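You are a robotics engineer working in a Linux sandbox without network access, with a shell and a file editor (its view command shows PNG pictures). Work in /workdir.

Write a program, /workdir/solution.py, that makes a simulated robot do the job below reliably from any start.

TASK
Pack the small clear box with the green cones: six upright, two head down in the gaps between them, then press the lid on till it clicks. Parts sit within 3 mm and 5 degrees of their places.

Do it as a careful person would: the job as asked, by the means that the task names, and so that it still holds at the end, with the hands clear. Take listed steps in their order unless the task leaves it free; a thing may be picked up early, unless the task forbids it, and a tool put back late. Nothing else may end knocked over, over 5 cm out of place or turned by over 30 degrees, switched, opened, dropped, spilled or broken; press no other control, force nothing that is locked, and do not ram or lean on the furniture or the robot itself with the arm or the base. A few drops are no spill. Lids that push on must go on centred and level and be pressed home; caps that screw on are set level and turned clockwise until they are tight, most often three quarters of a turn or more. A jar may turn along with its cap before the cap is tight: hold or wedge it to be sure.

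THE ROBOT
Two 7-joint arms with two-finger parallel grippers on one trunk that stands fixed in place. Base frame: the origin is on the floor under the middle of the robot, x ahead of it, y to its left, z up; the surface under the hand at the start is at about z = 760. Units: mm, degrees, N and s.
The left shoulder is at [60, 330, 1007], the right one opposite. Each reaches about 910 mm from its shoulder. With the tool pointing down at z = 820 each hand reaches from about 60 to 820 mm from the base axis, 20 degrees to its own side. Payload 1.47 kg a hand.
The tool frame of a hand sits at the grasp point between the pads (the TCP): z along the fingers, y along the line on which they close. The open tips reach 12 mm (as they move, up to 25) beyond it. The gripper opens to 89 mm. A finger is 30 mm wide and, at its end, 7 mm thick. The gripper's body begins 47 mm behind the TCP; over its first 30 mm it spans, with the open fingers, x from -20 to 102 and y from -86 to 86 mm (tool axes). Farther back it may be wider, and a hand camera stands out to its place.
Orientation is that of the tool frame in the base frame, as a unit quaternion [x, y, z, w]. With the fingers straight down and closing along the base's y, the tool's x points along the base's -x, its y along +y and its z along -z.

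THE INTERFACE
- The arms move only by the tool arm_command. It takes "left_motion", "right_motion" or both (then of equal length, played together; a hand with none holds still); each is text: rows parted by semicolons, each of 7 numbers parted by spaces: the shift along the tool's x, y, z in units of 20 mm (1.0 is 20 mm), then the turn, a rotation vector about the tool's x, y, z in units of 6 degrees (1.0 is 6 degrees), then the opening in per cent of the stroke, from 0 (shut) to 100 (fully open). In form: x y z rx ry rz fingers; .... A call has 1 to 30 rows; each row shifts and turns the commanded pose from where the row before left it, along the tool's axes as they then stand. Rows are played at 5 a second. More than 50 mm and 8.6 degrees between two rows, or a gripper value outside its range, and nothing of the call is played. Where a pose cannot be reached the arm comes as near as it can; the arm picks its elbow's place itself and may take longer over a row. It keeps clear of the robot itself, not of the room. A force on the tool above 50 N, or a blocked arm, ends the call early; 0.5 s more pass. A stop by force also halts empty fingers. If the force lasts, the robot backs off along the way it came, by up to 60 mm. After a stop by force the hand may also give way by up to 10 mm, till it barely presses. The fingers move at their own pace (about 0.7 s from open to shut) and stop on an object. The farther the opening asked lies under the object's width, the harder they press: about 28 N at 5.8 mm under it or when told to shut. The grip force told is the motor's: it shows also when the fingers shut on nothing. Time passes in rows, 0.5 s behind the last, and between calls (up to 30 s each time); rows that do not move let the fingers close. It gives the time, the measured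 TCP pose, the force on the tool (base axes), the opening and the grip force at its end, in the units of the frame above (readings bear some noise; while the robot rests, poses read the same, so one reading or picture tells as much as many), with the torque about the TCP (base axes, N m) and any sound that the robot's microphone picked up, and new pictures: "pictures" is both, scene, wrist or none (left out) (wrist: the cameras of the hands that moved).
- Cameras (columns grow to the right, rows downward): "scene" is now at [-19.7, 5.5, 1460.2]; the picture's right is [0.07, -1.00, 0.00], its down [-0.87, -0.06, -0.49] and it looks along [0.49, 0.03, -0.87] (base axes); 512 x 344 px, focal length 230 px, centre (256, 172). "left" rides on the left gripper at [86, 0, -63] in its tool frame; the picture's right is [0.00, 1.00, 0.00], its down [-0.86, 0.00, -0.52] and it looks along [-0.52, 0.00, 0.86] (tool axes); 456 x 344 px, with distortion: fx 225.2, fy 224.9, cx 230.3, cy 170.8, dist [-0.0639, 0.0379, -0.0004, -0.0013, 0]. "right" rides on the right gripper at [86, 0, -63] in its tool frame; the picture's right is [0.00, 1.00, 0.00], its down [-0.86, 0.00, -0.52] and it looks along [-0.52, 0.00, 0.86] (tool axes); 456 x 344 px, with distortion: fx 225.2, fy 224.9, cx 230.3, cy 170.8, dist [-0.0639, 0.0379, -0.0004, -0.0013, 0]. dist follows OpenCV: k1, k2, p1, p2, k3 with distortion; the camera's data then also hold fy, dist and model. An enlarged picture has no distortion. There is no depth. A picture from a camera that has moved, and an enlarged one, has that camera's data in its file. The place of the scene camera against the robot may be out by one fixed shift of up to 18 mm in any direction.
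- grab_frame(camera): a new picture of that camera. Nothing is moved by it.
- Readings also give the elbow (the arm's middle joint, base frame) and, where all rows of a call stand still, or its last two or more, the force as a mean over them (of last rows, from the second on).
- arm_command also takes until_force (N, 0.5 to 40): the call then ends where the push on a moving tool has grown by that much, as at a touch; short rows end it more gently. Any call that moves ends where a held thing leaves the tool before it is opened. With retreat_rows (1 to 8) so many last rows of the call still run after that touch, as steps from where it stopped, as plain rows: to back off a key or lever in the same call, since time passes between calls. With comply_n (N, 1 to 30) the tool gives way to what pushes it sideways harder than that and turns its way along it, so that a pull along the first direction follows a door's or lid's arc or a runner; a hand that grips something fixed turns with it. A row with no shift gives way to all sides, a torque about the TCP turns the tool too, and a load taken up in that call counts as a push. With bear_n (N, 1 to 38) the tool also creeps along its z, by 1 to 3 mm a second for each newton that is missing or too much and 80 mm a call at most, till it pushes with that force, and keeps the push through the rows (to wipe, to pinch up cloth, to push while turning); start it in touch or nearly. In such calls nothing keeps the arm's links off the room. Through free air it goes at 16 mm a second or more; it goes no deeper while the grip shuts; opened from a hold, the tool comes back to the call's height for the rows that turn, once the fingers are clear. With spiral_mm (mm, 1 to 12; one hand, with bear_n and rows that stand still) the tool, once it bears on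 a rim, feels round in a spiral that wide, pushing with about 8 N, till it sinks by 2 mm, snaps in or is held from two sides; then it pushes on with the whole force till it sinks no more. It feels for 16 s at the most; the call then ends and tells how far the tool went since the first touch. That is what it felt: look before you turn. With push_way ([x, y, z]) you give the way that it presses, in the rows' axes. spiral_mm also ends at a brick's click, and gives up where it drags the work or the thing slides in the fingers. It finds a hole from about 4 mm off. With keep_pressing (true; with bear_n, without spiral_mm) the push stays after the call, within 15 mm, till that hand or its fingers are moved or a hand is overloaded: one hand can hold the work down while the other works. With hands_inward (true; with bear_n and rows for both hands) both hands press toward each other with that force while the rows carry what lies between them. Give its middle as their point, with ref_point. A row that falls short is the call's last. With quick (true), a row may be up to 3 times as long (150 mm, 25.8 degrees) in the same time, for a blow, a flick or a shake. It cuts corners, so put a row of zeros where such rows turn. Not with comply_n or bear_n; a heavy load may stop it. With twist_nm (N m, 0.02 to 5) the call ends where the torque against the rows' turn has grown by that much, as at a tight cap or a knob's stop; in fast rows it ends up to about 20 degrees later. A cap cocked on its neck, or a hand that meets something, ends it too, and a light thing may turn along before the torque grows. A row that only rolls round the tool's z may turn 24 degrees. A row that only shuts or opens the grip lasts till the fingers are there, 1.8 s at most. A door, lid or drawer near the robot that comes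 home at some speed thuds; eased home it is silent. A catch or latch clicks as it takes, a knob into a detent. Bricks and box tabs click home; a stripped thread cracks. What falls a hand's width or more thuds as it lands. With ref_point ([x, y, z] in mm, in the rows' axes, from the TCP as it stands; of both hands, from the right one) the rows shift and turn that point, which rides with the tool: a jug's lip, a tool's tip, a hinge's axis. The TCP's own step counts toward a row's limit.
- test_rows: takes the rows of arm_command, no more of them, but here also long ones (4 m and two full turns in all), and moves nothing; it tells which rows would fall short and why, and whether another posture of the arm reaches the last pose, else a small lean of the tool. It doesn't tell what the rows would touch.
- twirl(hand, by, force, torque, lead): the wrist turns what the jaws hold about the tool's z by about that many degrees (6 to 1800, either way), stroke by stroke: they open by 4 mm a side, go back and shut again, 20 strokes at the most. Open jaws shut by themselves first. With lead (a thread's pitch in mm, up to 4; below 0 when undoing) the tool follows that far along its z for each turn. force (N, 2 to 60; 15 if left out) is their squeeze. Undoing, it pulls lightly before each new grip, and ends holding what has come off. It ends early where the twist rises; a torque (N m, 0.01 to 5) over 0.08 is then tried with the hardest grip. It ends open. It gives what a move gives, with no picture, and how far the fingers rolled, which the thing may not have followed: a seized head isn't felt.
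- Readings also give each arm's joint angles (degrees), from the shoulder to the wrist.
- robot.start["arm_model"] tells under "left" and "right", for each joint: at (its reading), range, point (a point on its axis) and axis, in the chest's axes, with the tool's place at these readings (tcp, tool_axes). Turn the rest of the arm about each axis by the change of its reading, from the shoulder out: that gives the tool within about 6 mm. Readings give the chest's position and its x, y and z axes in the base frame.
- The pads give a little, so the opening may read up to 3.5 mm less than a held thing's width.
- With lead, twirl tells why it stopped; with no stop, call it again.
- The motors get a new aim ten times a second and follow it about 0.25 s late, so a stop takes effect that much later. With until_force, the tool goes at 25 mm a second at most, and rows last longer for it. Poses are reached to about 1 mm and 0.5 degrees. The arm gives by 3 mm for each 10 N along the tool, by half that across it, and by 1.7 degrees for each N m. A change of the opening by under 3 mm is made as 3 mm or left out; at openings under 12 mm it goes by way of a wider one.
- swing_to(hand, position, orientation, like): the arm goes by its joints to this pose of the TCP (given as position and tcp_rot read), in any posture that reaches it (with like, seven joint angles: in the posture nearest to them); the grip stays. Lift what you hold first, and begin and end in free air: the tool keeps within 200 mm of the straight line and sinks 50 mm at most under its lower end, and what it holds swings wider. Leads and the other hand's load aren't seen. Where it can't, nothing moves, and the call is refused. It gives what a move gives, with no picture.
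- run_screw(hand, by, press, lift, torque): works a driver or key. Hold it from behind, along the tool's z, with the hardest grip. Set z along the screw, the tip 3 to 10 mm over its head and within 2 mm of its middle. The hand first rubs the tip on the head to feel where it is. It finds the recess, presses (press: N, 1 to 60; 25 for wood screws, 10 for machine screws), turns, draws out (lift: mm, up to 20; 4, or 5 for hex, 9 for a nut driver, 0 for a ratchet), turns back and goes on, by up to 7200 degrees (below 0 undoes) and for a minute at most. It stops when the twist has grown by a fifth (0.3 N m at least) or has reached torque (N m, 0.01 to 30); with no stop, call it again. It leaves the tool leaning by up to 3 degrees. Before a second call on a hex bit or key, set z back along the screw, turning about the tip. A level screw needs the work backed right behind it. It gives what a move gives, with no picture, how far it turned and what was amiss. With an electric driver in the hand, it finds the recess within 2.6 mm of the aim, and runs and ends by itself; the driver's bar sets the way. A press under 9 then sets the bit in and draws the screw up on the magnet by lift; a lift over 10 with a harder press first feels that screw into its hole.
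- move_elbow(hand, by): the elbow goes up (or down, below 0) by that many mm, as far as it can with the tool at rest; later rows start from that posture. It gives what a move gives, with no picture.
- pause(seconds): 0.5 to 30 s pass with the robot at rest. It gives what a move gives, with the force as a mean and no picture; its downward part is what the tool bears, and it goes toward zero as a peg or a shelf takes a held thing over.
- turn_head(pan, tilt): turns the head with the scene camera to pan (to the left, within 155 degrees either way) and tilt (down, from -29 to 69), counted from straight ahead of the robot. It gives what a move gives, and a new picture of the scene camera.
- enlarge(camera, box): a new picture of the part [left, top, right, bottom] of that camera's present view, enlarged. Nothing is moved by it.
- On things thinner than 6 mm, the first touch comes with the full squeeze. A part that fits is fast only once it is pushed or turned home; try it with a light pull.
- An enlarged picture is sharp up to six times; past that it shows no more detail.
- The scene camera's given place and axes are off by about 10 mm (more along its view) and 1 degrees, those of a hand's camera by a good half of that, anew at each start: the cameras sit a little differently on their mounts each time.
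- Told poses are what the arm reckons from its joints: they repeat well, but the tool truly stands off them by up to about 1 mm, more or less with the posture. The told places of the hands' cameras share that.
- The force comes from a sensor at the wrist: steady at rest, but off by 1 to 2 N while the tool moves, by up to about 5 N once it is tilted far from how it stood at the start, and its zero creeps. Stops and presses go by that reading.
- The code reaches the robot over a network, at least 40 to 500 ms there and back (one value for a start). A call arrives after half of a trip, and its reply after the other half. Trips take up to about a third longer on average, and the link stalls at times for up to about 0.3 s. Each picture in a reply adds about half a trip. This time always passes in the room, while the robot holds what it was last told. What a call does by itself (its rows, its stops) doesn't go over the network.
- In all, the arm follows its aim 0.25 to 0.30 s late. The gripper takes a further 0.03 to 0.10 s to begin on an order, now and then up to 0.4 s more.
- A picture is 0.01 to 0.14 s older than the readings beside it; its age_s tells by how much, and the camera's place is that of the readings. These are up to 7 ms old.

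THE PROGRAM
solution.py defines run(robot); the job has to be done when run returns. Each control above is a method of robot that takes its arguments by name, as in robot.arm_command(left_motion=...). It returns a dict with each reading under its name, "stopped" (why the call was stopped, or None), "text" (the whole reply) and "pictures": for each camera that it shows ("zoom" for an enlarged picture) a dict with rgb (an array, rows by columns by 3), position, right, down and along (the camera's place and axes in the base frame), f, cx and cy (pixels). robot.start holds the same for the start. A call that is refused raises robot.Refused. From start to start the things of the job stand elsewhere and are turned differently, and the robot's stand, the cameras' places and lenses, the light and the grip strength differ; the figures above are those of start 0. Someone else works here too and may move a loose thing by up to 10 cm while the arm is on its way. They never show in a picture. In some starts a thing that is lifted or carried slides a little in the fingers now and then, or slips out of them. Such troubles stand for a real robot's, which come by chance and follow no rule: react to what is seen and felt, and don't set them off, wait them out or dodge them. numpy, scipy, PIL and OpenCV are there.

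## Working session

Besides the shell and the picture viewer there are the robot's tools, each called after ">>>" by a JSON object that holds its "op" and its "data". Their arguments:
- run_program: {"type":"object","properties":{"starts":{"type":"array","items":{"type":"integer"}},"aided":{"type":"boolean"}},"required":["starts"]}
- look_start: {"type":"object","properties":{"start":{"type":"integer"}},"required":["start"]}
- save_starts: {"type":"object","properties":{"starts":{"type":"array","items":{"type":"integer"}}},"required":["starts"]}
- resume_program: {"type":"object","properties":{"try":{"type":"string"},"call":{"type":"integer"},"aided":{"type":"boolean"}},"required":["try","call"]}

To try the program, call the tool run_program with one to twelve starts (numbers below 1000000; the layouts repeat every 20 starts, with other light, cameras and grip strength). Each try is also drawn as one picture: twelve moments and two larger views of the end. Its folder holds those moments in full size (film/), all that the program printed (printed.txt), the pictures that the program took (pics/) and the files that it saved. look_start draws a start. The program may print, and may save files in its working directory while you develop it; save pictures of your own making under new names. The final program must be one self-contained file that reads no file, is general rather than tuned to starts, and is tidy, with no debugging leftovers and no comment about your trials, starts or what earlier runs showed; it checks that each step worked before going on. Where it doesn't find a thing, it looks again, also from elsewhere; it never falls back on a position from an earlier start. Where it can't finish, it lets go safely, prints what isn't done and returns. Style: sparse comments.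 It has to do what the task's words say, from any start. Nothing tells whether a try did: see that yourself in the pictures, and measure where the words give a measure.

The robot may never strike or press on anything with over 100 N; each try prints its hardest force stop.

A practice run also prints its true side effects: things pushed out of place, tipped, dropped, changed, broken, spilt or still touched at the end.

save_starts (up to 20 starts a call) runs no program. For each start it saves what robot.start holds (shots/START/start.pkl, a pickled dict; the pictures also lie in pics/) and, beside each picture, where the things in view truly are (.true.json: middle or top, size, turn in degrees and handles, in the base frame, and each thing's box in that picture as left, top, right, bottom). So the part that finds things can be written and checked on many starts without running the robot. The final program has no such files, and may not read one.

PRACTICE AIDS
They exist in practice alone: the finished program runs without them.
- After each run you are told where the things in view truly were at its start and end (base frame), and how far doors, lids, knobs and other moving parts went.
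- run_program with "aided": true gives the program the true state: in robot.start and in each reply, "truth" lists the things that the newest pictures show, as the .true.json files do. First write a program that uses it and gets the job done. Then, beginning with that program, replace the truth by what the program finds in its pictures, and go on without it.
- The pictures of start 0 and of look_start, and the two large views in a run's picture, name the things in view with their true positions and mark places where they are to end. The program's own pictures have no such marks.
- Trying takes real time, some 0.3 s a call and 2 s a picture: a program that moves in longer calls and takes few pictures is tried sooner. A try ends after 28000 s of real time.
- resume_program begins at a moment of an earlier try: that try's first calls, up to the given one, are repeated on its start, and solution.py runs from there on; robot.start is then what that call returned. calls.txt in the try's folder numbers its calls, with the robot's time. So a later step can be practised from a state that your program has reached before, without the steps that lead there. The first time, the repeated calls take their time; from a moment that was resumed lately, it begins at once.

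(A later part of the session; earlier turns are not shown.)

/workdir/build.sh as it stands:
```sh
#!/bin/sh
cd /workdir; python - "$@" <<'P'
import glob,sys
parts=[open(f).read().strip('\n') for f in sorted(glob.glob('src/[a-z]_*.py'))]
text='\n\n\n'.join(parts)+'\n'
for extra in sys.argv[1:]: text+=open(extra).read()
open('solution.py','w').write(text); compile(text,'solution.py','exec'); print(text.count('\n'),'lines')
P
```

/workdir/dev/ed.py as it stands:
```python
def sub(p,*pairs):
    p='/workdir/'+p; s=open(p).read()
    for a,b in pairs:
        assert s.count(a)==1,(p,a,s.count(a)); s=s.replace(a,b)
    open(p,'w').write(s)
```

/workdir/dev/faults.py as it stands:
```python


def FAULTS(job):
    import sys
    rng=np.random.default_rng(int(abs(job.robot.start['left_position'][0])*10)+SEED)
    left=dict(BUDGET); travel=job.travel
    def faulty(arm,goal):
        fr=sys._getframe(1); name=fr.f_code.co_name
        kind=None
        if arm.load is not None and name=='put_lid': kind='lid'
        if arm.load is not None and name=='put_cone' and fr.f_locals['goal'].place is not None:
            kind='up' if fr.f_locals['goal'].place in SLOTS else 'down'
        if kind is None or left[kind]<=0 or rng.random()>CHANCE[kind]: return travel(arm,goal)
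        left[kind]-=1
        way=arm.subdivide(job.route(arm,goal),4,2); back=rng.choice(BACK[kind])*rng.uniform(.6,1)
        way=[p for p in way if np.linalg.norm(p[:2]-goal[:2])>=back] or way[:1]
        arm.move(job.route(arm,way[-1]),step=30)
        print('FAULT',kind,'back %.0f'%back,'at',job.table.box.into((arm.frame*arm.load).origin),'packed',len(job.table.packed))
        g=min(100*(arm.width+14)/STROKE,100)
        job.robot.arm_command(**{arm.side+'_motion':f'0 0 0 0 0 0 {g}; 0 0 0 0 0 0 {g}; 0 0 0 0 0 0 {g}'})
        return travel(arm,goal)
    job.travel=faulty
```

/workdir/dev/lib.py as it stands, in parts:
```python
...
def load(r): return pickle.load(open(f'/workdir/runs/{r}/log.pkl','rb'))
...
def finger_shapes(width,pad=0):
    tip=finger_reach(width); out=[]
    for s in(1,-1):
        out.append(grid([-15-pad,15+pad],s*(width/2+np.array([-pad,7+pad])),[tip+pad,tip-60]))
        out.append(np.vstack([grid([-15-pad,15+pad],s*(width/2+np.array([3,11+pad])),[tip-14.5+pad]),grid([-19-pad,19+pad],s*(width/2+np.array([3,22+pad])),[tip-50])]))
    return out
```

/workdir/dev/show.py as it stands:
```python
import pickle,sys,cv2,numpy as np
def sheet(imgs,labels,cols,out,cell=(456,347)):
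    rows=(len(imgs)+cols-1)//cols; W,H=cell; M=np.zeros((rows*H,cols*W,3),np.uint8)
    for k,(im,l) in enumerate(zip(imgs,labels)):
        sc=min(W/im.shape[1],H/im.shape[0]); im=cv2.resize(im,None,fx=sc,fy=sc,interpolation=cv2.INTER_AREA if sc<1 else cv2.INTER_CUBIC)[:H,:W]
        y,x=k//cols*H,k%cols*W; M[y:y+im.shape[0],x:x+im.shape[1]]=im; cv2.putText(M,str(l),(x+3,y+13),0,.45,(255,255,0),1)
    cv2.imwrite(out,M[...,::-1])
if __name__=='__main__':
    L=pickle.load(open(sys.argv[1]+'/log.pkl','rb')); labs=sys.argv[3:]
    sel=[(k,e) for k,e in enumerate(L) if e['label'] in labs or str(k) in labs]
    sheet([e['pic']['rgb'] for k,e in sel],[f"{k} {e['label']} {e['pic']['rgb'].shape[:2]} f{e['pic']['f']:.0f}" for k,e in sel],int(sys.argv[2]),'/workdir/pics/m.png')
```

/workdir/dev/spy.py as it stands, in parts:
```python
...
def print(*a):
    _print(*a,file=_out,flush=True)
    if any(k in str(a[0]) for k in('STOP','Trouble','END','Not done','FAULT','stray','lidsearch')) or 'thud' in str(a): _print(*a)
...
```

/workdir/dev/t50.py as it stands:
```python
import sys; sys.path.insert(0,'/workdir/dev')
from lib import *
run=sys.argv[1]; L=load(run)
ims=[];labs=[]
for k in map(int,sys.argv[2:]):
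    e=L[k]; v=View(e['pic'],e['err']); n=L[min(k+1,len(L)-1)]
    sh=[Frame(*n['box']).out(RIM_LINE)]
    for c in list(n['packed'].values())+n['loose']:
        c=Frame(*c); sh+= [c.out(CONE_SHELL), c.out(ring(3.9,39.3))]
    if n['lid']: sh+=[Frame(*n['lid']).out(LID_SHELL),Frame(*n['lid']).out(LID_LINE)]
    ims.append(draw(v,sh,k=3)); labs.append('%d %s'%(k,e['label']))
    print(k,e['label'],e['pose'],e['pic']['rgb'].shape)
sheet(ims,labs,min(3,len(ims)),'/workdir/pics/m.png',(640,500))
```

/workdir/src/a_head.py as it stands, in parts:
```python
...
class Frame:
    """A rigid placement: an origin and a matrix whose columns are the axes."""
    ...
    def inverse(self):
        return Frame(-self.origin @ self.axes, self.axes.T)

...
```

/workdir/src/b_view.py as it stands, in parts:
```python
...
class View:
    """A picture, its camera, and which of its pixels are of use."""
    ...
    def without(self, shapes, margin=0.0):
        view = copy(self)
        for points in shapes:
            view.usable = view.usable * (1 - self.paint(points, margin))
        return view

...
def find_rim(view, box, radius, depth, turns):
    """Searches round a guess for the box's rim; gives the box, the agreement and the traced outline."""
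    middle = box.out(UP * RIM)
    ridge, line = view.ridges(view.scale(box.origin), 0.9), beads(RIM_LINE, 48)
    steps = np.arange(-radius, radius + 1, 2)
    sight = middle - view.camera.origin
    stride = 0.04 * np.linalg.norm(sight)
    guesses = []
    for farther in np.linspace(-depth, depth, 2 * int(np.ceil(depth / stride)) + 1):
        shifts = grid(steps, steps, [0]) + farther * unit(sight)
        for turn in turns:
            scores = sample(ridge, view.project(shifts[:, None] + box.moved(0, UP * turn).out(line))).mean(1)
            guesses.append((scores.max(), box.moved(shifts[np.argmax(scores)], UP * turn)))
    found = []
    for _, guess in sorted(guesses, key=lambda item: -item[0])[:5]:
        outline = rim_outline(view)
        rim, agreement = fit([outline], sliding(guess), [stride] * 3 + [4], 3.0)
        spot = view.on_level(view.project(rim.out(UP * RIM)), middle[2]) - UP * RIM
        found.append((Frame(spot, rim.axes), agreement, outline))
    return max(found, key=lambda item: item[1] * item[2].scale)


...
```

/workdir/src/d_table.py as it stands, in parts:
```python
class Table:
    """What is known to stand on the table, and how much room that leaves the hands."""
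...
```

```bash
cd /workdir && python - <<'P'
import sys; sys.path.insert(0,'dev')
from ed import sub
sub('src/b_view.py',("key=lambda item: item[1] * item[2].scale)","key=lambda item: item[1] * item[2].scale ** 0.15)"))
P
OMP_NUM_THREADS=1 python dev/t63.py '025*' '022*' '020*' | cut -c1-80; cat > dev/f_dl.py <<'P'


SEED=0; BUDGET=dict(up=0,down=1,lid=1); CHANCE=dict(up=.4,down=.6,lid=1); BACK=dict(up=[0,12,30,60],down=[0,12,30],lid=[0,15,40,80])
P
./build.sh dev/f_dl.py dev/faults.py dev/spy.py
```

```text
025_start100 1.00/0.2 1.00/0.2 1.00/0.2 1.00/0.2 1.00/0.2 1.00/0.2 0.7s | scene 
025_start101 1.00/0.2 1.00/0.2 1.00/0.2 1.00/0.2 1.00/0.2 1.00/0.2 0.7s | scene 
025_start102 1.00/0.2 1.00/0.2 1.00/0.2 1.00/0.2 1.00/0.2 1.00/0.2 0.7s | scene 
025_start103 1.00/0.2 1.00/0.2 1.00/0.2 1.00/0.2 1.00/0.2 1.00/0.2 0.8s | scene 
025_start106 1.00/0.1 1.00/0.1 1.00/0.1 1.00/0.1 1.00/0.1 1.00/0.1 0.7s | scene 
025_start18 1.00/0.2 1.00/0.2 1.00/0.1 1.00/0.2 1.00/0.2 1.00/0.2 0.6s | scene 1
022_start17 1.00/0.4 1.00/0.4 1.00/0.4 1.00/0.4 1.00/0.4 1.00/0.4 0.7s | scene 1
022_start18 1.00/0.2 1.00/0.2 1.00/0.2 1.00/0.2 1.00/0.2 1.00/0.2 0.8s | scene 1
022_start19 1.00/0.1 1.00/0.1 1.00/0.1 1.00/0.1 1.00/0.1 1.00/0.1 0.7s | scene 1
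022_start23 1.00/0.1 1.00/0.1 1.00/0.1 1.00/0.1 1.00/0.1 1.00/0.1 0.6s | scene 1
020_start11 1.00/0.1 1.00/0.1 1.00/0.1 1.00/0.1 1.00/0.1 1.00/0.1 0.6s | scene 1
020_start4 1.00/0.2 1.00/0.2 1.00/0.2 1.00/0.2 1.00/0.2 1.00/0.2 0.6s | scene 1.
020_start5 1.00/0.1 1.00/0.1 1.00/0.1 1.00/0.1 1.00/0.0 1.00/0.1 0.7s | scene 1.
020_start7 1.00/0.3 1.00/0.3 1.00/0.3 1.00/0.3 1.00/0.3 1.00/0.3 0.6s | scene 1.
1848 lines
```

>>> {"op": "run_program", "data": {"starts": [103,108,109,110,112,113], "aided": true}}

```text
start 103: the program ran to its end; ended at 420 s after 264 calls; force stops 0; side effects: none; picture: runs/026_start103/film.png
truly, at the start (base frame, mm): green incense cone middle [244.0, 132.0, 780.0], turned 123.0 degrees; green incense cone middle [251.0, 207.0, 780.0], turned 133.0 degrees; green incense cone middle [304.0, 76.0, 780.0], turned 137.0 degrees; green incense cone middle [300.0, 140.0, 780.0], turned -142.0 degrees; green incense cone middle [430.0, 144.0, 780.0], turned -102.0 degrees; green incense cone middle [369.0, 206.0, 780.0], turned -99.0 degrees; green incense cone middle [297.0, -86.0, 767.0], turned 103.0 degrees; green incense cone middle [351.0, -91.0, 767.0], turned 83.0 degrees; raised clear lid middle [429.0, -130.0, 770.0], turned -59.0 degrees; packing leaflet middle [573.0, 51.0, 893.0], turned -85.0 degrees; small clear box middle [410.0, 38.0, 783.0], turned -85.0 degrees
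truly, at the end (base frame, mm): green incense cone middle [395.0, 61.0, 790.0], turned 108.0 degrees; green incense cone middle [396.0, 36.0, 790.0], turned 130.0 degrees; green incense cone middle [420.0, 38.0, 790.0], turned 137.0 degrees; green incense cone middle [418.0, 60.0, 790.0], turned -142.0 degrees; green incense cone middle [422.0, 17.0, 790.0], turned -117.0 degrees; green incense cone middle [401.0, 14.0, 790.0], turned -99.0 degrees; green incense cone middle [409.0, 26.0, 790.0], turned 49.0 degrees; green incense cone middle [408.0, 49.0, 790.0], turned 53.0 degrees; raised clear lid middle [409.0, 38.0, 803.0], turned -85.0 degrees
FAULT down back 0 at [-11.3  -0.5  96.3] packed 6
Trouble: the held thing left the fingers
FAULT lid back 12 at [15.1  1.1 55.2] packed 8
Trouble: the held thing left the fingers
[227 364s p64] lidsearch [ 7.8  7.1 46.5] tilt 24 az -27 0.80 truth-est [-0.3  0.1 -0.1] tilt 23 yaw -83.0
END off [1.2 1.8 1.1 2.  1.  1.5 1.1 0.5] tilt [0, 0, 0, 0, 0, 0, 180, 180] lid [(803, 0)] mine [0.6 1.4 0.5 0.5 1.5 1.9 0.6 1. ]

start 108: the program ran to its end; ended at 1514 s after 814 calls; force stops 0; side effects: trial box tipped; picture: runs/026_start108/film.png
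truly, at the start (base frame, mm): green incense cone middle [534.0, -14.0, 780.0], turned 134.0 degrees; green incense cone middle [540.0, 105.0, 780.0], turned 163.0 degrees; green incense cone middle [567.0, 57.0, 780.0], turned 175.0 degrees; green incense cone middle [537.0, 159.0, 780.0], turned -159.0 degrees; green incense cone middle [585.0, 108.0, 780.0], turned -96.0 degrees; green incense cone middle [637.0, 128.0, 780.0], turned -70.0 degrees; green incense cone middle [584.0, -127.0, 767.0], turned 113.0 degrees; green incense cone middle [637.0, -122.0, 767.0], turned 93.0 degrees; raised clear lid middle [715.0, -96.0, 770.0], turned -63.0 degrees; small clear box middle [672.0, 15.0, 783.0], turned -75.0 degrees
truly, at the end (base frame, mm): green incense cone middle [653.0, -15.0, 788.0], turned 119.0 degrees; green incense cone middle [640.0, 32.0, 788.0], turned -111.0 degrees; green incense cone middle [659.0, -14.0, 801.0], turned 115.0 degrees; green incense cone middle [648.0, 2.0, 788.0], turned -168.0 degrees; green incense cone middle [648.0, 35.0, 800.0], turned -81.0 degrees; green incense cone middle [656.0, 5.0, 800.0], turned -70.0 degrees; green incense cone middle [560.0, -12.0, 780.0], turned 18.0 degrees; green incense cone middle [618.0, 10.0, 780.0], turned 146.0 degrees; raised clear lid middle [715.0, -96.0, 770.0], turned -63.0 degrees
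FAULT down back 7 at [16.6 -9.5 96.1] packed 7
Trouble: the held thing left the fingers
[203 382s p55] stray [-22.   60.2  23.3] tilt 54 az 31 truth-est [-7.7 -6.3 -3.3] tilt 0 yaw 21.0
Trouble: a cone was not seen where it was expected
[229 430s p66] stray [-18.9  59.2  20.8] tilt 78 az 18 truth-est [-7.7 -3.2 -1. ] tilt 0 yaw 21.0
Trouble: a cone was not seen where it was expected
[256 485s p77] stray [-20.   45.1  31.7] tilt 15 az -175 truth-est [  6.5  -0.4 -11.8] tilt 0 yaw 21.0
Trouble: the cone met something on its way down
Trouble: the cone met something on its way down
Trouble: the cone met something on its way down
Trouble: the cone met something on its way down
Trouble: the right camera did not see the box well enough
Trouble: the right camera did not see the box well enough
Trouble: the right camera did not see the box well enough
Trouble: the right camera did not see the box well enough
Trouble: the right camera did not see the box well enough
Trouble: the right camera did not see the box well enough
Not done: 6 cone(s) to go in upright; 2 cone(s) to go in head down; the lid is not shut
END off [ 16.2  16.4  10.3  18.    8.   10.3 105.1  44.1] tilt [66, 66, 84, 66, 84, 85, 0, 59] lid [(770, 0)] mine []

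start 109: the program ran to its end; ended at 1067 s after 655 calls; force stops 0; side effects: none; picture: runs/026_start109/film.png
truly, at the start (base frame, mm): green incense cone middle [251.0, 121.0, 780.0], turned 91.0 degrees; green incense cone middle [313.0, 104.0, 780.0], turned 137.0 degrees; green incense cone middle [309.0, 150.0, 780.0], turned -155.0 degrees; green incense cone middle [333.0, 208.0, 780.0], turned -140.0 degrees; green incense cone middle [320.0, 49.0, 780.0], turned -126.0 degrees; green incense cone middle [390.0, 222.0, 780.0], turned -90.0 degrees; green incense cone middle [324.0, -59.0, 767.0], turned 110.0 degrees; green incense cone middle [378.0, -57.0, 767.0], turned 90.0 degrees; raised clear lid middle [468.0, -37.0, 770.0], turned -80.0 degrees; small clear box middle [419.0, 79.0, 783.0], turned -78.0 degrees; packing leaflet middle [602.0, 120.0, 893.0], turned -77.0 degrees
truly, at the end (base frame, mm): green incense cone middle [407.0, 79.0, 790.0], turned 100.0 degrees; green incense cone middle [430.0, 80.0, 790.0], turned 136.0 degrees; green incense cone middle [425.0, 103.0, 790.0], turned -156.0 degrees; green incense cone middle [403.0, 100.0, 790.0], turned -140.0 degrees; green incense cone middle [436.0, 59.0, 790.0], turned -128.0 degrees; green incense cone middle [415.0, 60.0, 790.0], turned -94.0 degrees; green incense cone middle [311.0, 55.0, 780.0], turned 130.0 degrees; green incense cone middle [417.0, 91.0, 790.0], turned 55.0 degrees; raised clear lid middle [468.0, -37.0, 770.0], turned -80.0 degrees; small clear box middle [419.0, 78.0, 783.0], turned -79.0 degrees; packing leaflet middle [602.0, 120.0, 893.0], turned -77.0 degrees
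FAULT down back 26 at [ 25.  -21.2  93.9] packed 7
Trouble: the held thing left the fingers
[201 300s p55] stray [ 21.4 -10.7  32.1] tilt 145 az 69 truth-est [ 3.   6.4 -0.7] tilt 4 yaw -94.0
[277 431s p76] stray [13.5 -8.4 43.5] tilt 7 az 99 truth-est [  1.6  -2.9 -12.9] tilt 0 yaw -94.0
Trouble: the fingers closed on nothing
Trouble: a cone was not seen where it was expected
Trouble: a cone was not seen where it was expected
Trouble: a cone was not seen where it was expected
[437 702s p135] stray [-4.5 -2.  75. ] tilt 111 az 118 truth-est [  0.8   9.4 -44.5] tilt 180 yaw 55.0
Trouble: the fingers closed on nothing
Trouble: a cone was not seen where it was expected
Trouble: a cone was not seen where it was expected
Trouble: a cone was not seen where it was expected
Trouble: a cone was not seen where it was expected
Trouble: a cone was not seen where it was expected
Trouble: a cone was not seen where it was expected
Trouble: the left arm did not get through: out of reach
Not done: 1 cone(s) to go in upright; 1 cone(s) to go in head down; a cone stands 3.5 mm off its place; the lid is not shut
END off [ 3.3  0.3  0.9  1.6  1.9  7.4 98.9  1.7] tilt [0, 0, 0, 0, 0, 0, 180, 180] lid [(770, 0)] mine [1.4 1.  0.6 1.4 3.5 1.5]

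start 110: the program ran to its end; ended at 588 s after 356 calls; force stops 0; side effects: none; picture: runs/026_start110/film.png
truly, at the start (base frame, mm): green incense cone middle [479.0, 22.0, 780.0], turned 64.0 degrees; green incense cone middle [401.0, 144.0, 780.0], turned 141.0 degrees; green incense cone middle [458.0, 139.0, 780.0], turned 151.0 degrees; green incense cone middle [399.0, 90.0, 780.0], turned 180.0 degrees; green incense cone middle [505.0, 137.0, 780.0], turned -139.0 degrees; green incense cone middle [593.0, 152.0, 780.0], turned -101.0 degrees; green incense cone middle [462.0, -87.0, 767.0], turned 109.0 degrees; green incense cone middle [516.0, -86.0, 767.0], turned 89.0 degrees; raised clear lid middle [619.0, -120.0, 770.0], turned -61.0 degrees; small clear box middle [560.0, 49.0, 783.0], turned -79.0 degrees; packing leaflet middle [742.0, 85.0, 893.0], turned -80.0 degrees
truly, at the end (base frame, mm): green incense cone middle [576.0, 30.0, 790.0], turned 64.0 degrees; green incense cone middle [549.0, 48.0, 790.0], turned 140.0 degrees; green incense cone middle [553.0, 26.0, 790.0], turned 104.0 degrees; green incense cone middle [545.0, 71.0, 790.0], turned 179.0 degrees; green incense cone middle [572.0, 51.0, 790.0], turned -49.0 degrees; green incense cone middle [567.0, 74.0, 790.0], turned -101.0 degrees; green incense cone middle [557.0, 62.0, 790.0], turned -93.0 degrees; green incense cone middle [563.0, 38.0, 790.0], turned -155.0 degrees; raised clear lid middle [560.0, 50.0, 803.0], turned -79.0 degrees
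FAULT down back 10 at [-1.  -9.1 97. ] packed 6
Trouble: the held thing left the fingers
FAULT lid back 51 at [51.6  5.7 57.5] packed 8
Trouble: the held thing left the fingers
[261 429s p71] lidsearch [ 50.9 -12.   37.2] tilt 36 az -103 0.81 truth-est [-1.  -0.5  0.7] tilt 36 yaw -52.0
Trouble: the fingers closed on nothing
[287 470s p80] lidsearch [ 51.8 -33.6  29.7] tilt 57 az -153 0.85 truth-est [-0.1  0.8  1.2] tilt 57 yaw -63.0
Trouble: the lid was not seen in the hand
END off [0.5 0.3 0.8 0.9 1.4 0.8 1.1 1.1] tilt [0, 0, 0, 0, 0, 0, 180, 180] lid [(803, 0)] mine [0.6 0.5 0.3 0.7 1.  0.2 1.4 0.8]

start 112: the program ran to its end; ended at 1050 s after 704 calls; force stops 0; side effects: none; picture: runs/026_start112/film.png
truly, at the start (base frame, mm): green incense cone middle [550.0, -32.0, 780.0], turned 124.0 degrees; green incense cone middle [538.0, 56.0, 780.0], turned 116.0 degrees; green incense cone middle [592.0, 35.0, 780.0], turned 169.0 degrees; green incense cone middle [603.0, 129.0, 780.0], turned -111.0 degrees; green incense cone middle [665.0, 110.0, 780.0], turned -117.0 degrees; green incense cone middle [678.0, 191.0, 780.0], turned -47.0 degrees; green incense cone middle [606.0, -118.0, 767.0], turned 113.0 degrees; green incense cone middle [660.0, -114.0, 767.0], turned 93.0 degrees; raised clear lid middle [744.0, -77.0, 770.0], turned -62.0 degrees; small clear box middle [696.0, 24.0, 783.0], turned -75.0 degrees
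truly, at the end (base frame, mm): green incense cone middle [562.0, 60.0, 780.0], turned 164.0 degrees; green incense cone middle [597.0, 39.0, 780.0], turned -169.0 degrees; green incense cone middle [572.0, -60.0, 780.0], turned -84.0 degrees; green incense cone middle [552.0, 17.0, 780.0], turned -110.0 degrees; green incense cone middle [590.0, -3.0, 780.0], turned -164.0 degrees; green incense cone middle [623.0, -57.0, 780.0], turned -94.0 degrees; green incense cone middle [606.0, -118.0, 767.0], turned 113.0 degrees; green incense cone middle [700.0, 7.0, 777.0], turned -29.0 degrees; raised clear lid middle [744.0, -77.0, 770.0], turned -62.0 degrees
tray [ 8.9 -3.2 50.8] tilt 149 az -168 truth-est [  1.7  -1.  -21.2] tilt 147 yaw 9.0
Trouble: the fingers closed on nothing
[214 308s p61] stray [11.7  4.9 43.3] tilt 149 az 13 truth-est [ -6.8  -0.5 -13.6] tilt 147 yaw 9.0
Trouble: the fingers closed on nothing
[245 356s p71] stray [ 1.5  8.5 27.9] tilt 173 az 165 truth-est [3.2 4.9 3.5] tilt 4 yaw -85.0
[245 356s p71] stray [ 5.4 -5.8 32.6] tilt 99 az -60 truth-est [ 5.  -3.7 -3.2] tilt 147 yaw 9.0
[326 494s p93] stray [ 8.3 -2.7 42.7] tilt 140 az -171 truth-est [  1.4  -2.7 -13.3] tilt 134 yaw -26.0
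Trouble: the fingers closed on nothing
[356 537s p103] stray [ 7.8 -3.  44.2] tilt 132 az -174 truth-est [  1.9  -3.2 -14.5] tilt 134 yaw -26.0
Trouble: the fingers closed on nothing
[387 586s p113] stray [ 8.5 -2.6 42.6] tilt 138 az -169 truth-est [  1.3  -2.7 -13.4] tilt 134 yaw -26.0
Trouble: the fingers closed on nothing
[417 628s p123] stray [ 8.9 -2.3 39.4] tilt 140 az -170 truth-est [ 0.7 -2.  -9.9] tilt 134 yaw -26.0
[447 674s p130] stray [14.6  1.1 17.3] tilt 98 az -177 truth-est [-0.3  0.1  0.2] tilt 99 yaw -72.0
[477 717s p137] stray [14.8  1.1 17.6] tilt 97 az -177 truth-est [-0.1  0.  -0.1] tilt 99 yaw -72.0
[507 764s p144] stray [17.7  0.3 18. ] tilt 99 az 179 truth-est [ 0.5  0.3 -0.2] tilt 100 yaw -29.0
[537 806s p151] stray [18.2  0.3 18.1] tilt 98 az 179 truth-est [ 0.3  0.4 -0.5] tilt 100 yaw -29.0
[567 847s p158] stray [18.1 -0.  17.6] tilt 99 az 179 truth-est [0.5 0.3 0.1] tilt 100 yaw -29.0
Trouble: no cone can be taken
[589 879s p168] stray [18.   0.4 17.8] tilt 98 az 179 truth-est [ 0.5  0.2 -0.2] tilt 100 yaw -29.0
Trouble: no cone can be taken
[611 911s p178] stray [17.9  0.5 18. ] tilt 97 az 180 truth-est [ 0.3  0.4 -0.2] tilt 100 yaw -29.0
Trouble: no cone can be taken
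[633 942s p188] stray [17.7  0.1 17.8] tilt 99 az 179 truth-est [ 0.6  0.3 -0.2] tilt 100 yaw -29.0
Trouble: no cone can be taken
[655 974s p198] stray [17.7  0.2 17.9] tilt 98 az 179 truth-est [ 0.4  0.4 -0.3] tilt 100 yaw -29.0
Trouble: no cone can be taken
[677 1005s p208] stray [18.1  0.3 17.8] tilt 99 az 179 truth-est [ 0.4  0.5 -0.2] tilt 100 yaw -29.0
Trouble: no cone can be taken
[699 1037s p218] stray [17.8  0.1 17.6] tilt 99 az 179 truth-est [ 0.7  0.3 -0.1] tilt 100 yaw -29.0
Trouble: no cone can be taken
Not done: 6 cone(s) to go in upright; 2 cone(s) to go in head down; the lid is not shut
END off [117.   80.9 131.3 128.5  96.6  86.7 143.5   6.3] tilt [0, 0, 0, 0, 0, 0, 99, 100] lid [(770, 0)] mine []

start 113: the program ran to its end; ended at 429 s after 238 calls; force stops 0; side effects: none; picture: runs/026_start113/film.png
truly, at the start (base frame, mm): green incense cone middle [286.0, 141.0, 780.0], turned 61.0 degrees; green incense cone middle [239.0, 204.0, 780.0], turned 145.0 degrees; green incense cone middle [335.0, 49.0, 780.0], turned 140.0 degrees; green incense cone middle [253.0, 71.0, 780.0], turned -145.0 degrees; green incense cone middle [358.0, 134.0, 780.0], turned -79.0 degrees; green incense cone middle [428.0, 147.0, 780.0], turned -47.0 degrees; green incense cone middle [302.0, -78.0, 767.0], turned 102.0 degrees; green incense cone middle [356.0, -83.0, 767.0], turned 82.0 degrees; raised clear lid middle [436.0, -102.0, 770.0], turned -82.0 degrees; packing leaflet middle [582.0, 59.0, 893.0], turned -86.0 degrees; small clear box middle [415.0, 46.0, 783.0], turned -86.0 degrees
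truly, at the end (base frame, mm): green incense cone middle [405.0, 23.0, 790.0], turned 62.0 degrees; green incense cone middle [403.0, 46.0, 790.0], turned 146.0 degrees; green incense cone middle [427.0, 25.0, 790.0], turned 140.0 degrees; green incense cone middle [403.0, 67.0, 790.0], turned -145.0 degrees; green incense cone middle [424.0, 70.0, 790.0], turned -79.0 degrees; green incense cone middle [426.0, 47.0, 790.0], turned 28.0 degrees; green incense cone middle [414.0, 37.0, 790.0], turned 49.0 degrees; green incense cone middle [415.0, 58.0, 790.0], turned 49.0 degrees; raised clear lid middle [415.0, 46.0, 803.0], turned -86.0 degrees; small clear box middle [415.0, 46.0, 783.0], turned -86.0 degrees
FAULT lid back 0 at [-0.2 -0.9 49.8] packed 8
Trouble: the held thing left the fingers
[217 393s p58] lidsearch [ 0.3  0.2 44.6] tilt 1 az 34 0.86 truth-est [-1.  -0.2  0.1] tilt 0 yaw -86.0
END off [0.8 1.  1.6 1.6 0.9 0.5 3.1 1. ] tilt [0, 0, 0, 0, 0, 0, 180, 180] lid [(803, 0)] mine [0.4 0.4 0.7 0.3 1.6 1.  1.2 2.3]
```

```bash
cd /workdir; grep -n FAULT runs/026_start108/report.txt; sed -n '/FAULT/,$p' runs/026_start108/report.txt | grep -v ' load ' | cut -c1-190 | head -42; echo; grep -B6 -A6 -m1 'Trouble' runs/026_start112/report.txt | cut -c1-190
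```

```text
38:FAULT down back 7 at [16.6 -9.5 96.1] packed 7
FAULT down back 7 at [16.6 -9.5 96.1] packed 7
Trouble: the held thing left the fingers
[203 382s p55] stray [-22.   60.2  23.3] tilt 54 az 31 truth-est [-7.7 -6.3 -3.3] tilt 0 yaw 21.0
[203 382s p55] stray None
[203 382s p55] inspect 1.0,-0.3 1.1,0.6 -1.0,1.4 0.1,-0.8 0.6,0.5 0.4,0.4 -0.6,0.8 - loose 1 drift [-1.2 -0.4]
[204 382s p55] move [-22.   60.2  23.3] tilt 54 -> [   0. -110.    0.] None left [30.6 18. ] [30.  0.] w 13.2/25.9 cost 5.6
Trouble: a cone was not seen where it was expected
[229 430s p66] stray [-18.9  59.2  20.8] tilt 78 az 18 truth-est [-7.7 -3.2 -1. ] tilt 0 yaw 21.0
[229 430s p66] stray None
[229 430s p66] inspect 1.0,-0.3 1.1,0.6 -1.1,1.5 0.0,-0.8 0.6,0.5 0.4,0.4 -0.5,0.9 - loose 1 drift [-1.2 -0.4]
[230 430s p66] move [-18.9  59.2  20.8] tilt 78 -> [   0. -110.    0.] None left [198.2 -18. ] [195.   0.] w 18.5/24.9 cost 5.4
Trouble: a cone was not seen where it was expected
[256 485s p77] stray [-20.   45.1  31.7] tilt 15 az -175 truth-est [  6.5  -0.4 -11.8] tilt 0 yaw 21.0
[256 485s p77] stray None
[256 485s p77] inspect 1.0,-0.3 1.1,0.6 -1.0,1.4 0.1,-0.8 0.7,0.5 0.4,0.4 -0.5,0.9 - loose 1 drift [-1.2 -0.4]
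[257 485s p77] move [-20.   45.1  31.7] tilt 15 -> [   0. -110.    0.] None left [ 5.4 18. ] [0. 0.] w 14.0/27.0 cost 3.0
[268 510s p79] put True [-0.2  0.6 15.2 -0.3  0.  -0.2] fall 0.0 pose left [-0.2  0. ]
[273 518s p80] put True [ 0.5 -0.3 15.2 -0.   0.1  0.1] fall 0.0 pose left [-0.   0.1]
Trouble: the cone met something on its way down
[279 527s p81] put True [ 0.9  0.4 15.4 -0.  -0.2  0. ] fall 0.0 pose left [0.  2.4]
[284 536s p82] put True [ 0.3 -0.1 15.4  0.1  0.  -0.1] fall 0.0 pose left [0.1 2.6]
Trouble: the cone met something on its way down
[290 545s p83] put True [ 1.1  0.1 15.1  0.1  0.  -0.1] fall 0.0 pose left [0.1 2.6]
[295 554s p84] put True [ 0.9  0.  15.1  0.1  0.  -0.1] fall 0.0 pose left [0.1 2.6]
Trouble: the cone met something on its way down
[301 563s p85] put True [ 1.   0.5 15.3  0.   0.  -0.1] fall 0.0 pose left [0.1 2.6]
[306 571s p86] put True [ 0.4  0.1 15.3 -0.1  0.   0. ] fall 0.0 pose left [0.  2.6]
Trouble: the cone met something on its way down
[312 581s p87] put True [ 0.7  0.2 15.2 -0.1  0.  -0.1] fall 0.0 pose left [0.  2.6]
[317 589s p88] put True [ 0.2 -0.5 13.5 -0.1  0.  -0.1] fall 0.0 pose left [0.  2.6]
[339 628s p98] stray None
[339 628s p98] inspect - - - - - - - - loose 1 drift [-1.2 -0.4]
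Trouble: the right camera did not see the box well enough
[421 782s p127] stray None
[421 782s p127] inspect - - - - - - - - loose 1 drift [-1.2 -0.4]
Trouble: the right camera did not see the box well enough
[503 933s p156] stray None
[503 933s p156] inspect - - - - - - - - loose 1 drift [-1.2 -0.4]
Trouble: the right camera did not see the box well enough
[585 1084s p185] stray None
[585 1084s p185] inspect - - - - - - - - loose 1 drift [-1.2 -0.4]
Trouble: the right camera did not see the box well enough

[141 201s p38] load w9.8/28N moved [ 0.1 -0.1 -0.2] lean 0.4 ag 0.99 truth-est [-0.3 -0.2 -0.7] tilt 1 est 2
[144 207s p38] put True [ 0.1 -0.2 -0.2  0.2 -0.3 -0.1] fall 0.0 pose left [194.8  -1.6]
[149 212s p39] inspect -0.1,-0.6 0.3,0.2 0.6,0.4 -0.6,0.2 0.9,1.3 -0.3,0.1 - - loose 2 drift [-1.1  0.1]
[150 212s p39] move [124.6 -69.1   6.8] tilt 99 -> [-11.5   0.    9.5] 0.0 left [ 92.3 -35. ] [44.6 45.9] w 20.8/33.8 cost 8.5
[158 228s p41] load w20.7/28N moved [-0.2 -0.   0.6] lean 0.4 ag 0.96 truth-est [ 0.1 -0.7 -0.9] tilt 99 est 100
FAULT down back 27 at [ 13.6 -17.6  94.3] packed 6
Trouble: the held thing left the fingers
[184 265s p51] stray [ 8.9 -3.2 50.8] tilt 149 az -168 truth-est [  1.7  -1.  -21.2] tilt 147 yaw 9.0
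[184 265s p51] stray None
[184 265s p51] inspect 4.5,1.0 -1.1,1.3 0.8,0.2 1.7,0.1 -1.7,0.9 -3.7,0.4 - - loose 2 drift [-1.1  0. ]
[185 265s p51] move [ 8.9 -3.2 50.8] tilt 149 -> [   0. -110.    0.] None left [11.9 18. ] [14.6  0. ] w 20.8/33.8 cost 1.7
Trouble: the fingers closed on nothing
[214 308s p61] stray [11.7  4.9 43.3] tilt 149 az 13 truth-est [ -6.8  -0.5 -13.6] tilt 147 yaw 9.0
```

View /workdir/runs/026_start108/film.png

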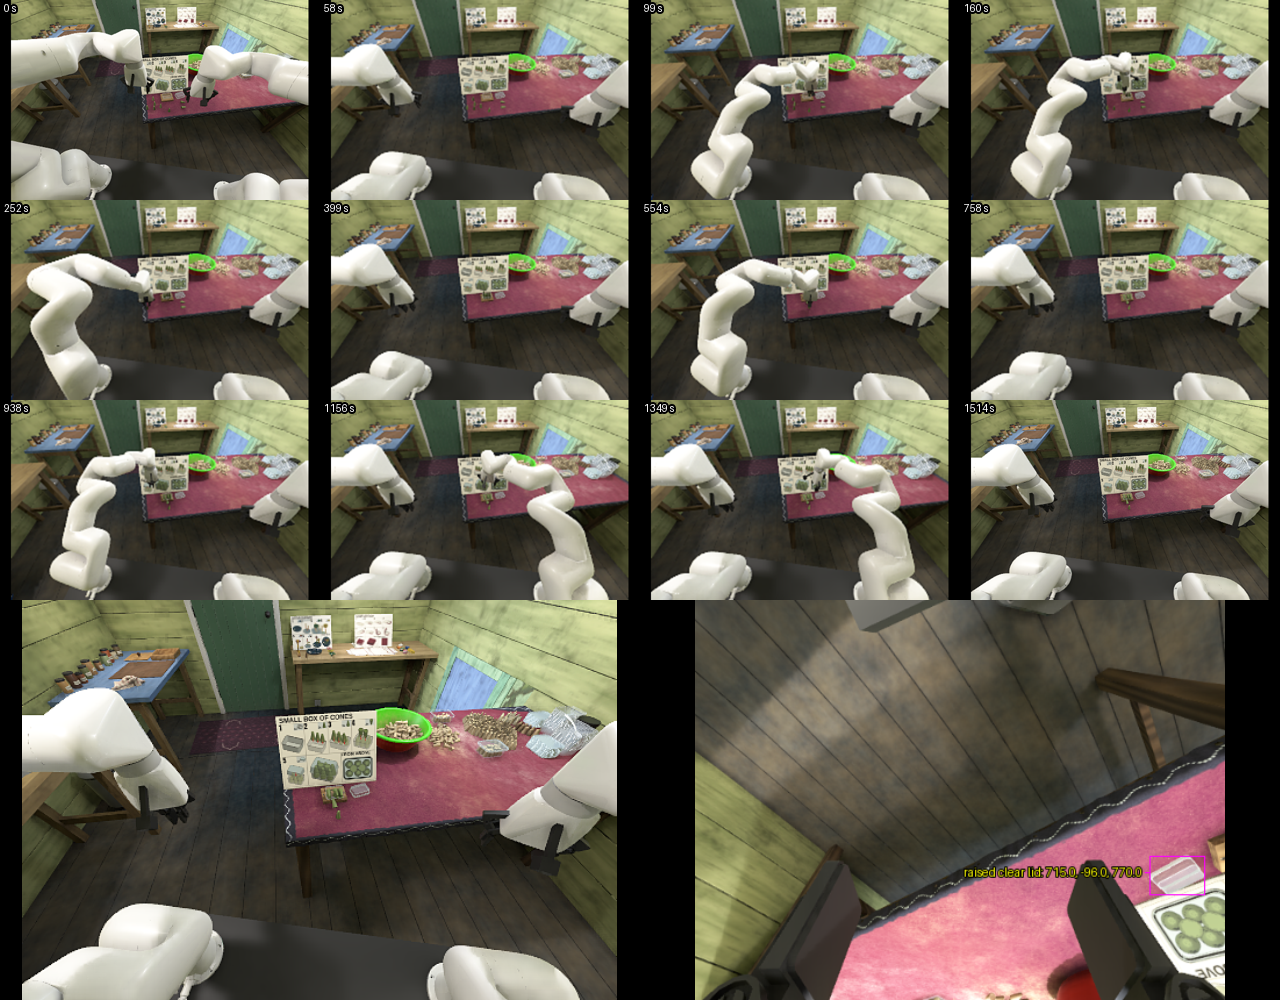

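```bash
cd /workdir && sed -n '/447 674s/,/589 879s/p' runs/026_start112/report.txt | grep -v None | cut -c1-190 | head -24; grep -A3 'move' runs/026_start112/report.txt | grep move | tail -6 | cut -c1-170;  cat > dev/t64.py <<'P'
import sys; sys.path.insert(0,'/workdir/dev')
from lib import *
def cases(globs):
    out=[]
    for run in [os.path.basename(d) for g in globs for d in sorted(glob.glob('/workdir/runs/'+g))]:
        if not os.path.exists(f'/workdir/runs/{run}/log.pkl'): continue
        L=load(run); seen=set()
        for k in range(1,len(L)-3):
            if L[k]['label']=='find_strays' and L[k-1]['label']!='find_strays' and L[k+2]['label']=='find_strays' and L[k]['truth']:
                key=tuple(np.round([t['centre'] for t in L[k-1]['truth'] if 'green inc' in t['name']]).ravel())
                if key not in seen: out.append((run,k,L[k-1:k+3]))
                seen.add(key)
    return out
def view_of(e):
    v=View(e['pic'],e['err']); v.hand=v.told*Frame(*e['mount']).inverse()
    return v.without([v.hand.out(s) for s in finger_shapes(e['width'])])
def table_of(e):
    T=Table(); T.box=Frame(*e['box']); T.leaflet_gap=e['gap']; T.packed={p:Frame(*c) for p,c in e['packed'].items()}; T.loose=[Frame(*c) for c in e['loose']]; T.lid=e['lid'] and Frame(*e['lid']); return T
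if __name__=='__main__':
    C=cases(sys.argv[1:]); pickle.dump(C,open('/tmp/strays.pkl','wb')); print([(c[0],c[1]) for c in C])
P
sed -i '/^def finger_shapes/,$d' dev/lib.py; python dev/t64.py '02*'; python dev/t50.py 026_start112 49 50 51 159 160 161; cp pics/m.png pics/m2.png;  python dev/t50.py 026_start108 53 54 55 75 76 77
```

```text
[447 674s p130] stray [14.6  1.1 17.3] tilt 98 az -177 truth-est [-0.3  0.1  0.2] tilt 99 yaw -72.0
[447 674s p130] inspect - -1.0,1.3 0.7,0.1 - -1.6,0.4 -3.3,-1.3 - - loose 4 drift [-1.1  0. ]
[448 674s p130] move [ -3.3 -12.8  29.5] tilt 0 -> [ 60. -90.   0.] 180.0 left [59.7  0. ] [14.7  0. ] w 10.5/23.5 cost 1.1
[455 690s p131] load w10.9/28N moved [-0.4  0.2 -0.2] lean 0.1 ag 0.78 truth-est [-0.1 -0.6 -1.3] tilt 0 est 0
[457 693s p132] load w10.9/28N moved [-0.1 -0.1  0. ] lean 0.1 ag 0.94 truth-est [-0.5 -0.1 -0.8] tilt 0 est 1
[460 698s p132] put False [ 0.4 -0.1 -0.5 -0.1  0.1 -0.2] fall 0.0 pose left [14.6 -0. ]
[477 717s p137] stray [14.8  1.1 17.6] tilt 97 az -177 truth-est [-0.1  0.  -0.1] tilt 99 yaw -72.0
[477 717s p137] inspect - -1.0,1.2 0.6,0.0 - -0.0,0.1 - - - loose 5 drift [-1.1  0. ]
[478 717s p137] move [-1.  12.7 29.5] tilt 0 -> [  50. -140.    0.] 180.0 left [104.6 -10. ] [104.6 -10. ] w 10.3/23.3 cost 0.6
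[485 737s p138] load w10.5/28N moved [-0.1 -0.3 -0. ] lean 0.1 ag 0.93 truth-est [-0.1 -0.3 -1.5] tilt 2 est 1
[487 740s p139] load w10.5/27N moved [-0.1 -0.1  0.1] lean -0.1 ag 0.91 truth-est [ 0.1 -0.7 -1.4] tilt 2 est 1
[490 745s p139] put False [-0.2 -0.5 -0.8  0.  -0.1 -0. ] fall 0.0 pose left [104.6 -10.1]
[507 764s p144] stray [17.7  0.3 18. ] tilt 99 az 179 truth-est [ 0.5  0.3 -0.2] tilt 100 yaw -29.0
[507 764s p144] inspect - - 0.4,0.2 - -0.0,0.3 - - - loose 6 drift [-1.1  0. ]
[508 764s p144] move [-22.6  11.7  29.5] tilt 0 -> [ -30. -140.    0.] 180.0 left [14.7 10. ] [14.7 10. ] w 10.3/23.3 cost 0.6
[515 780s p145] load w10.1/27N moved [-0.5  0.   0.1] lean 0.7 ag 0.83 truth-est [-0.1  0.1 -1.4] tilt 0 est 1
[517 783s p146] load w10.1/28N moved [0.1 0.  0. ] lean -0.2 ag 0.92 truth-est [-0.5 -0.2 -1.3] tilt 1 est 1
[520 788s p146] put False [ 0.4 -0.5 -0.5 -0.  -0.1 -0.1] fall 0.0 pose left [14.7  9.5]
[537 806s p151] stray [18.2  0.3 18.1] tilt 98 az 179 truth-est [ 0.3  0.4 -0.5] tilt 100 yaw -29.0
[537 806s p151] inspect - - - - -0.0,0.1 - - - loose 7 drift [-1.1  0. ]
[538 806s p151] move [-23.  -11.4  29.5] tilt 0 -> [-40. -90.   0.] 180.0 left [14.7  0. ] [14.7  0. ] w 10.5/23.5 cost 0.0
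[545 821s p152] load w10.5/28N moved [-0.3 -0.1  0.1] lean 0.5 ag 0.76 truth-est [-0.8  0.5 -1.2] tilt 1 est 1
[547 823s p153] load w10.5/27N moved [-0.1 -0.   0. ] lean -0.3 ag 0.85 truth-est [-0.5  0.  -1.6] tilt 1 est 0
[550 829s p153] put False [-0.1 -0.7 -0.4 -0.2  0.1  0.1] fall 0.0 pose left [14.5 -0.2]
[508 764s p144] move [-22.6  11.7  29.5] tilt 0 -> [ -30. -140.    0.] 180.0 left [14.7 10. ] [14.7 10. ] w 10.3/23.3 cost 0.6
[515 780s p145] load w10.1/27N moved [-0.5  0.   0.1] lean 0.7 ag 0.83 truth-est [-0.1  0.1 -1.4] tilt 0 est 1
[517 783s p146] load w10.1/28N moved [0.1 0.  0. ] lean -0.2 ag 0.92 truth-est [-0.5 -0.2 -1.3] tilt 1 est 1
[538 806s p151] move [-23.  -11.4  29.5] tilt 0 -> [-40. -90.   0.] 180.0 left [14.7  0. ] [14.7  0. ] w 10.5/23.5 cost 0.0
[545 821s p152] load w10.5/28N moved [-0.3 -0.1  0.1] lean 0.5 ag 0.76 truth-est [-0.8  0.5 -1.2] tilt 1 est 1
[547 823s p153] load w10.5/27N moved [-0.1 -0.   0. ] lean -0.3 ag 0.85 truth-est [-0.5  0.  -1.6] tilt 1 est 0
[('022_start17', 51), ('022_start17', 58), ('022_start18', 25), ('022_start18', 40), ('022_start19', 50), ('022_start19', 80), ('022_start19', 99), ('026_start108', 53), ('026_start108', 96), ('026_start109', 53), ('026_start109', 74), ('026_start112', 49), ('026_start112', 91), ('026_start112', 128), ('026_start112', 135), ('026_start112', 142), ('026_start112', 149), ('026_start112', 156)]
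49 find_strays [714.2   96.3  870.2   74.35 -14.94   0.08] (347, 456, 3)
50 find_strays [688.4   17.1  857.8   44.76  29.89   0.11] (347, 456, 3)
51 find_strays [639.8   39.   892.3  -15.16  29.84  -0.24] (347, 456, 3)
159 survey None (344, 512, 3)
160 survey None (344, 512, 3)
161 survey None (344, 512, 3)
53 find_strays [691.1   88.5  870.6   74.78 -15.03   0.21] (347, 456, 3)
54 find_strays [666.3    9.9  857.9   44.99  29.76   0.09] (347, 456, 3)
55 find_strays [617.6   32.5  893.1  -14.76  30.14   0.05] (347, 456, 3)
75 find_strays [691.6   89.6  871.5   75.33 -14.67  -0.  ] (347, 456, 3)
76 find_strays [631.4  -23.4  892.9   44.76  29.89   0.11] (347, 456, 3)
77 find_strays [618.2   32.5  893.5  -15.07  30.15   0.25] (347, 456, 3)
```

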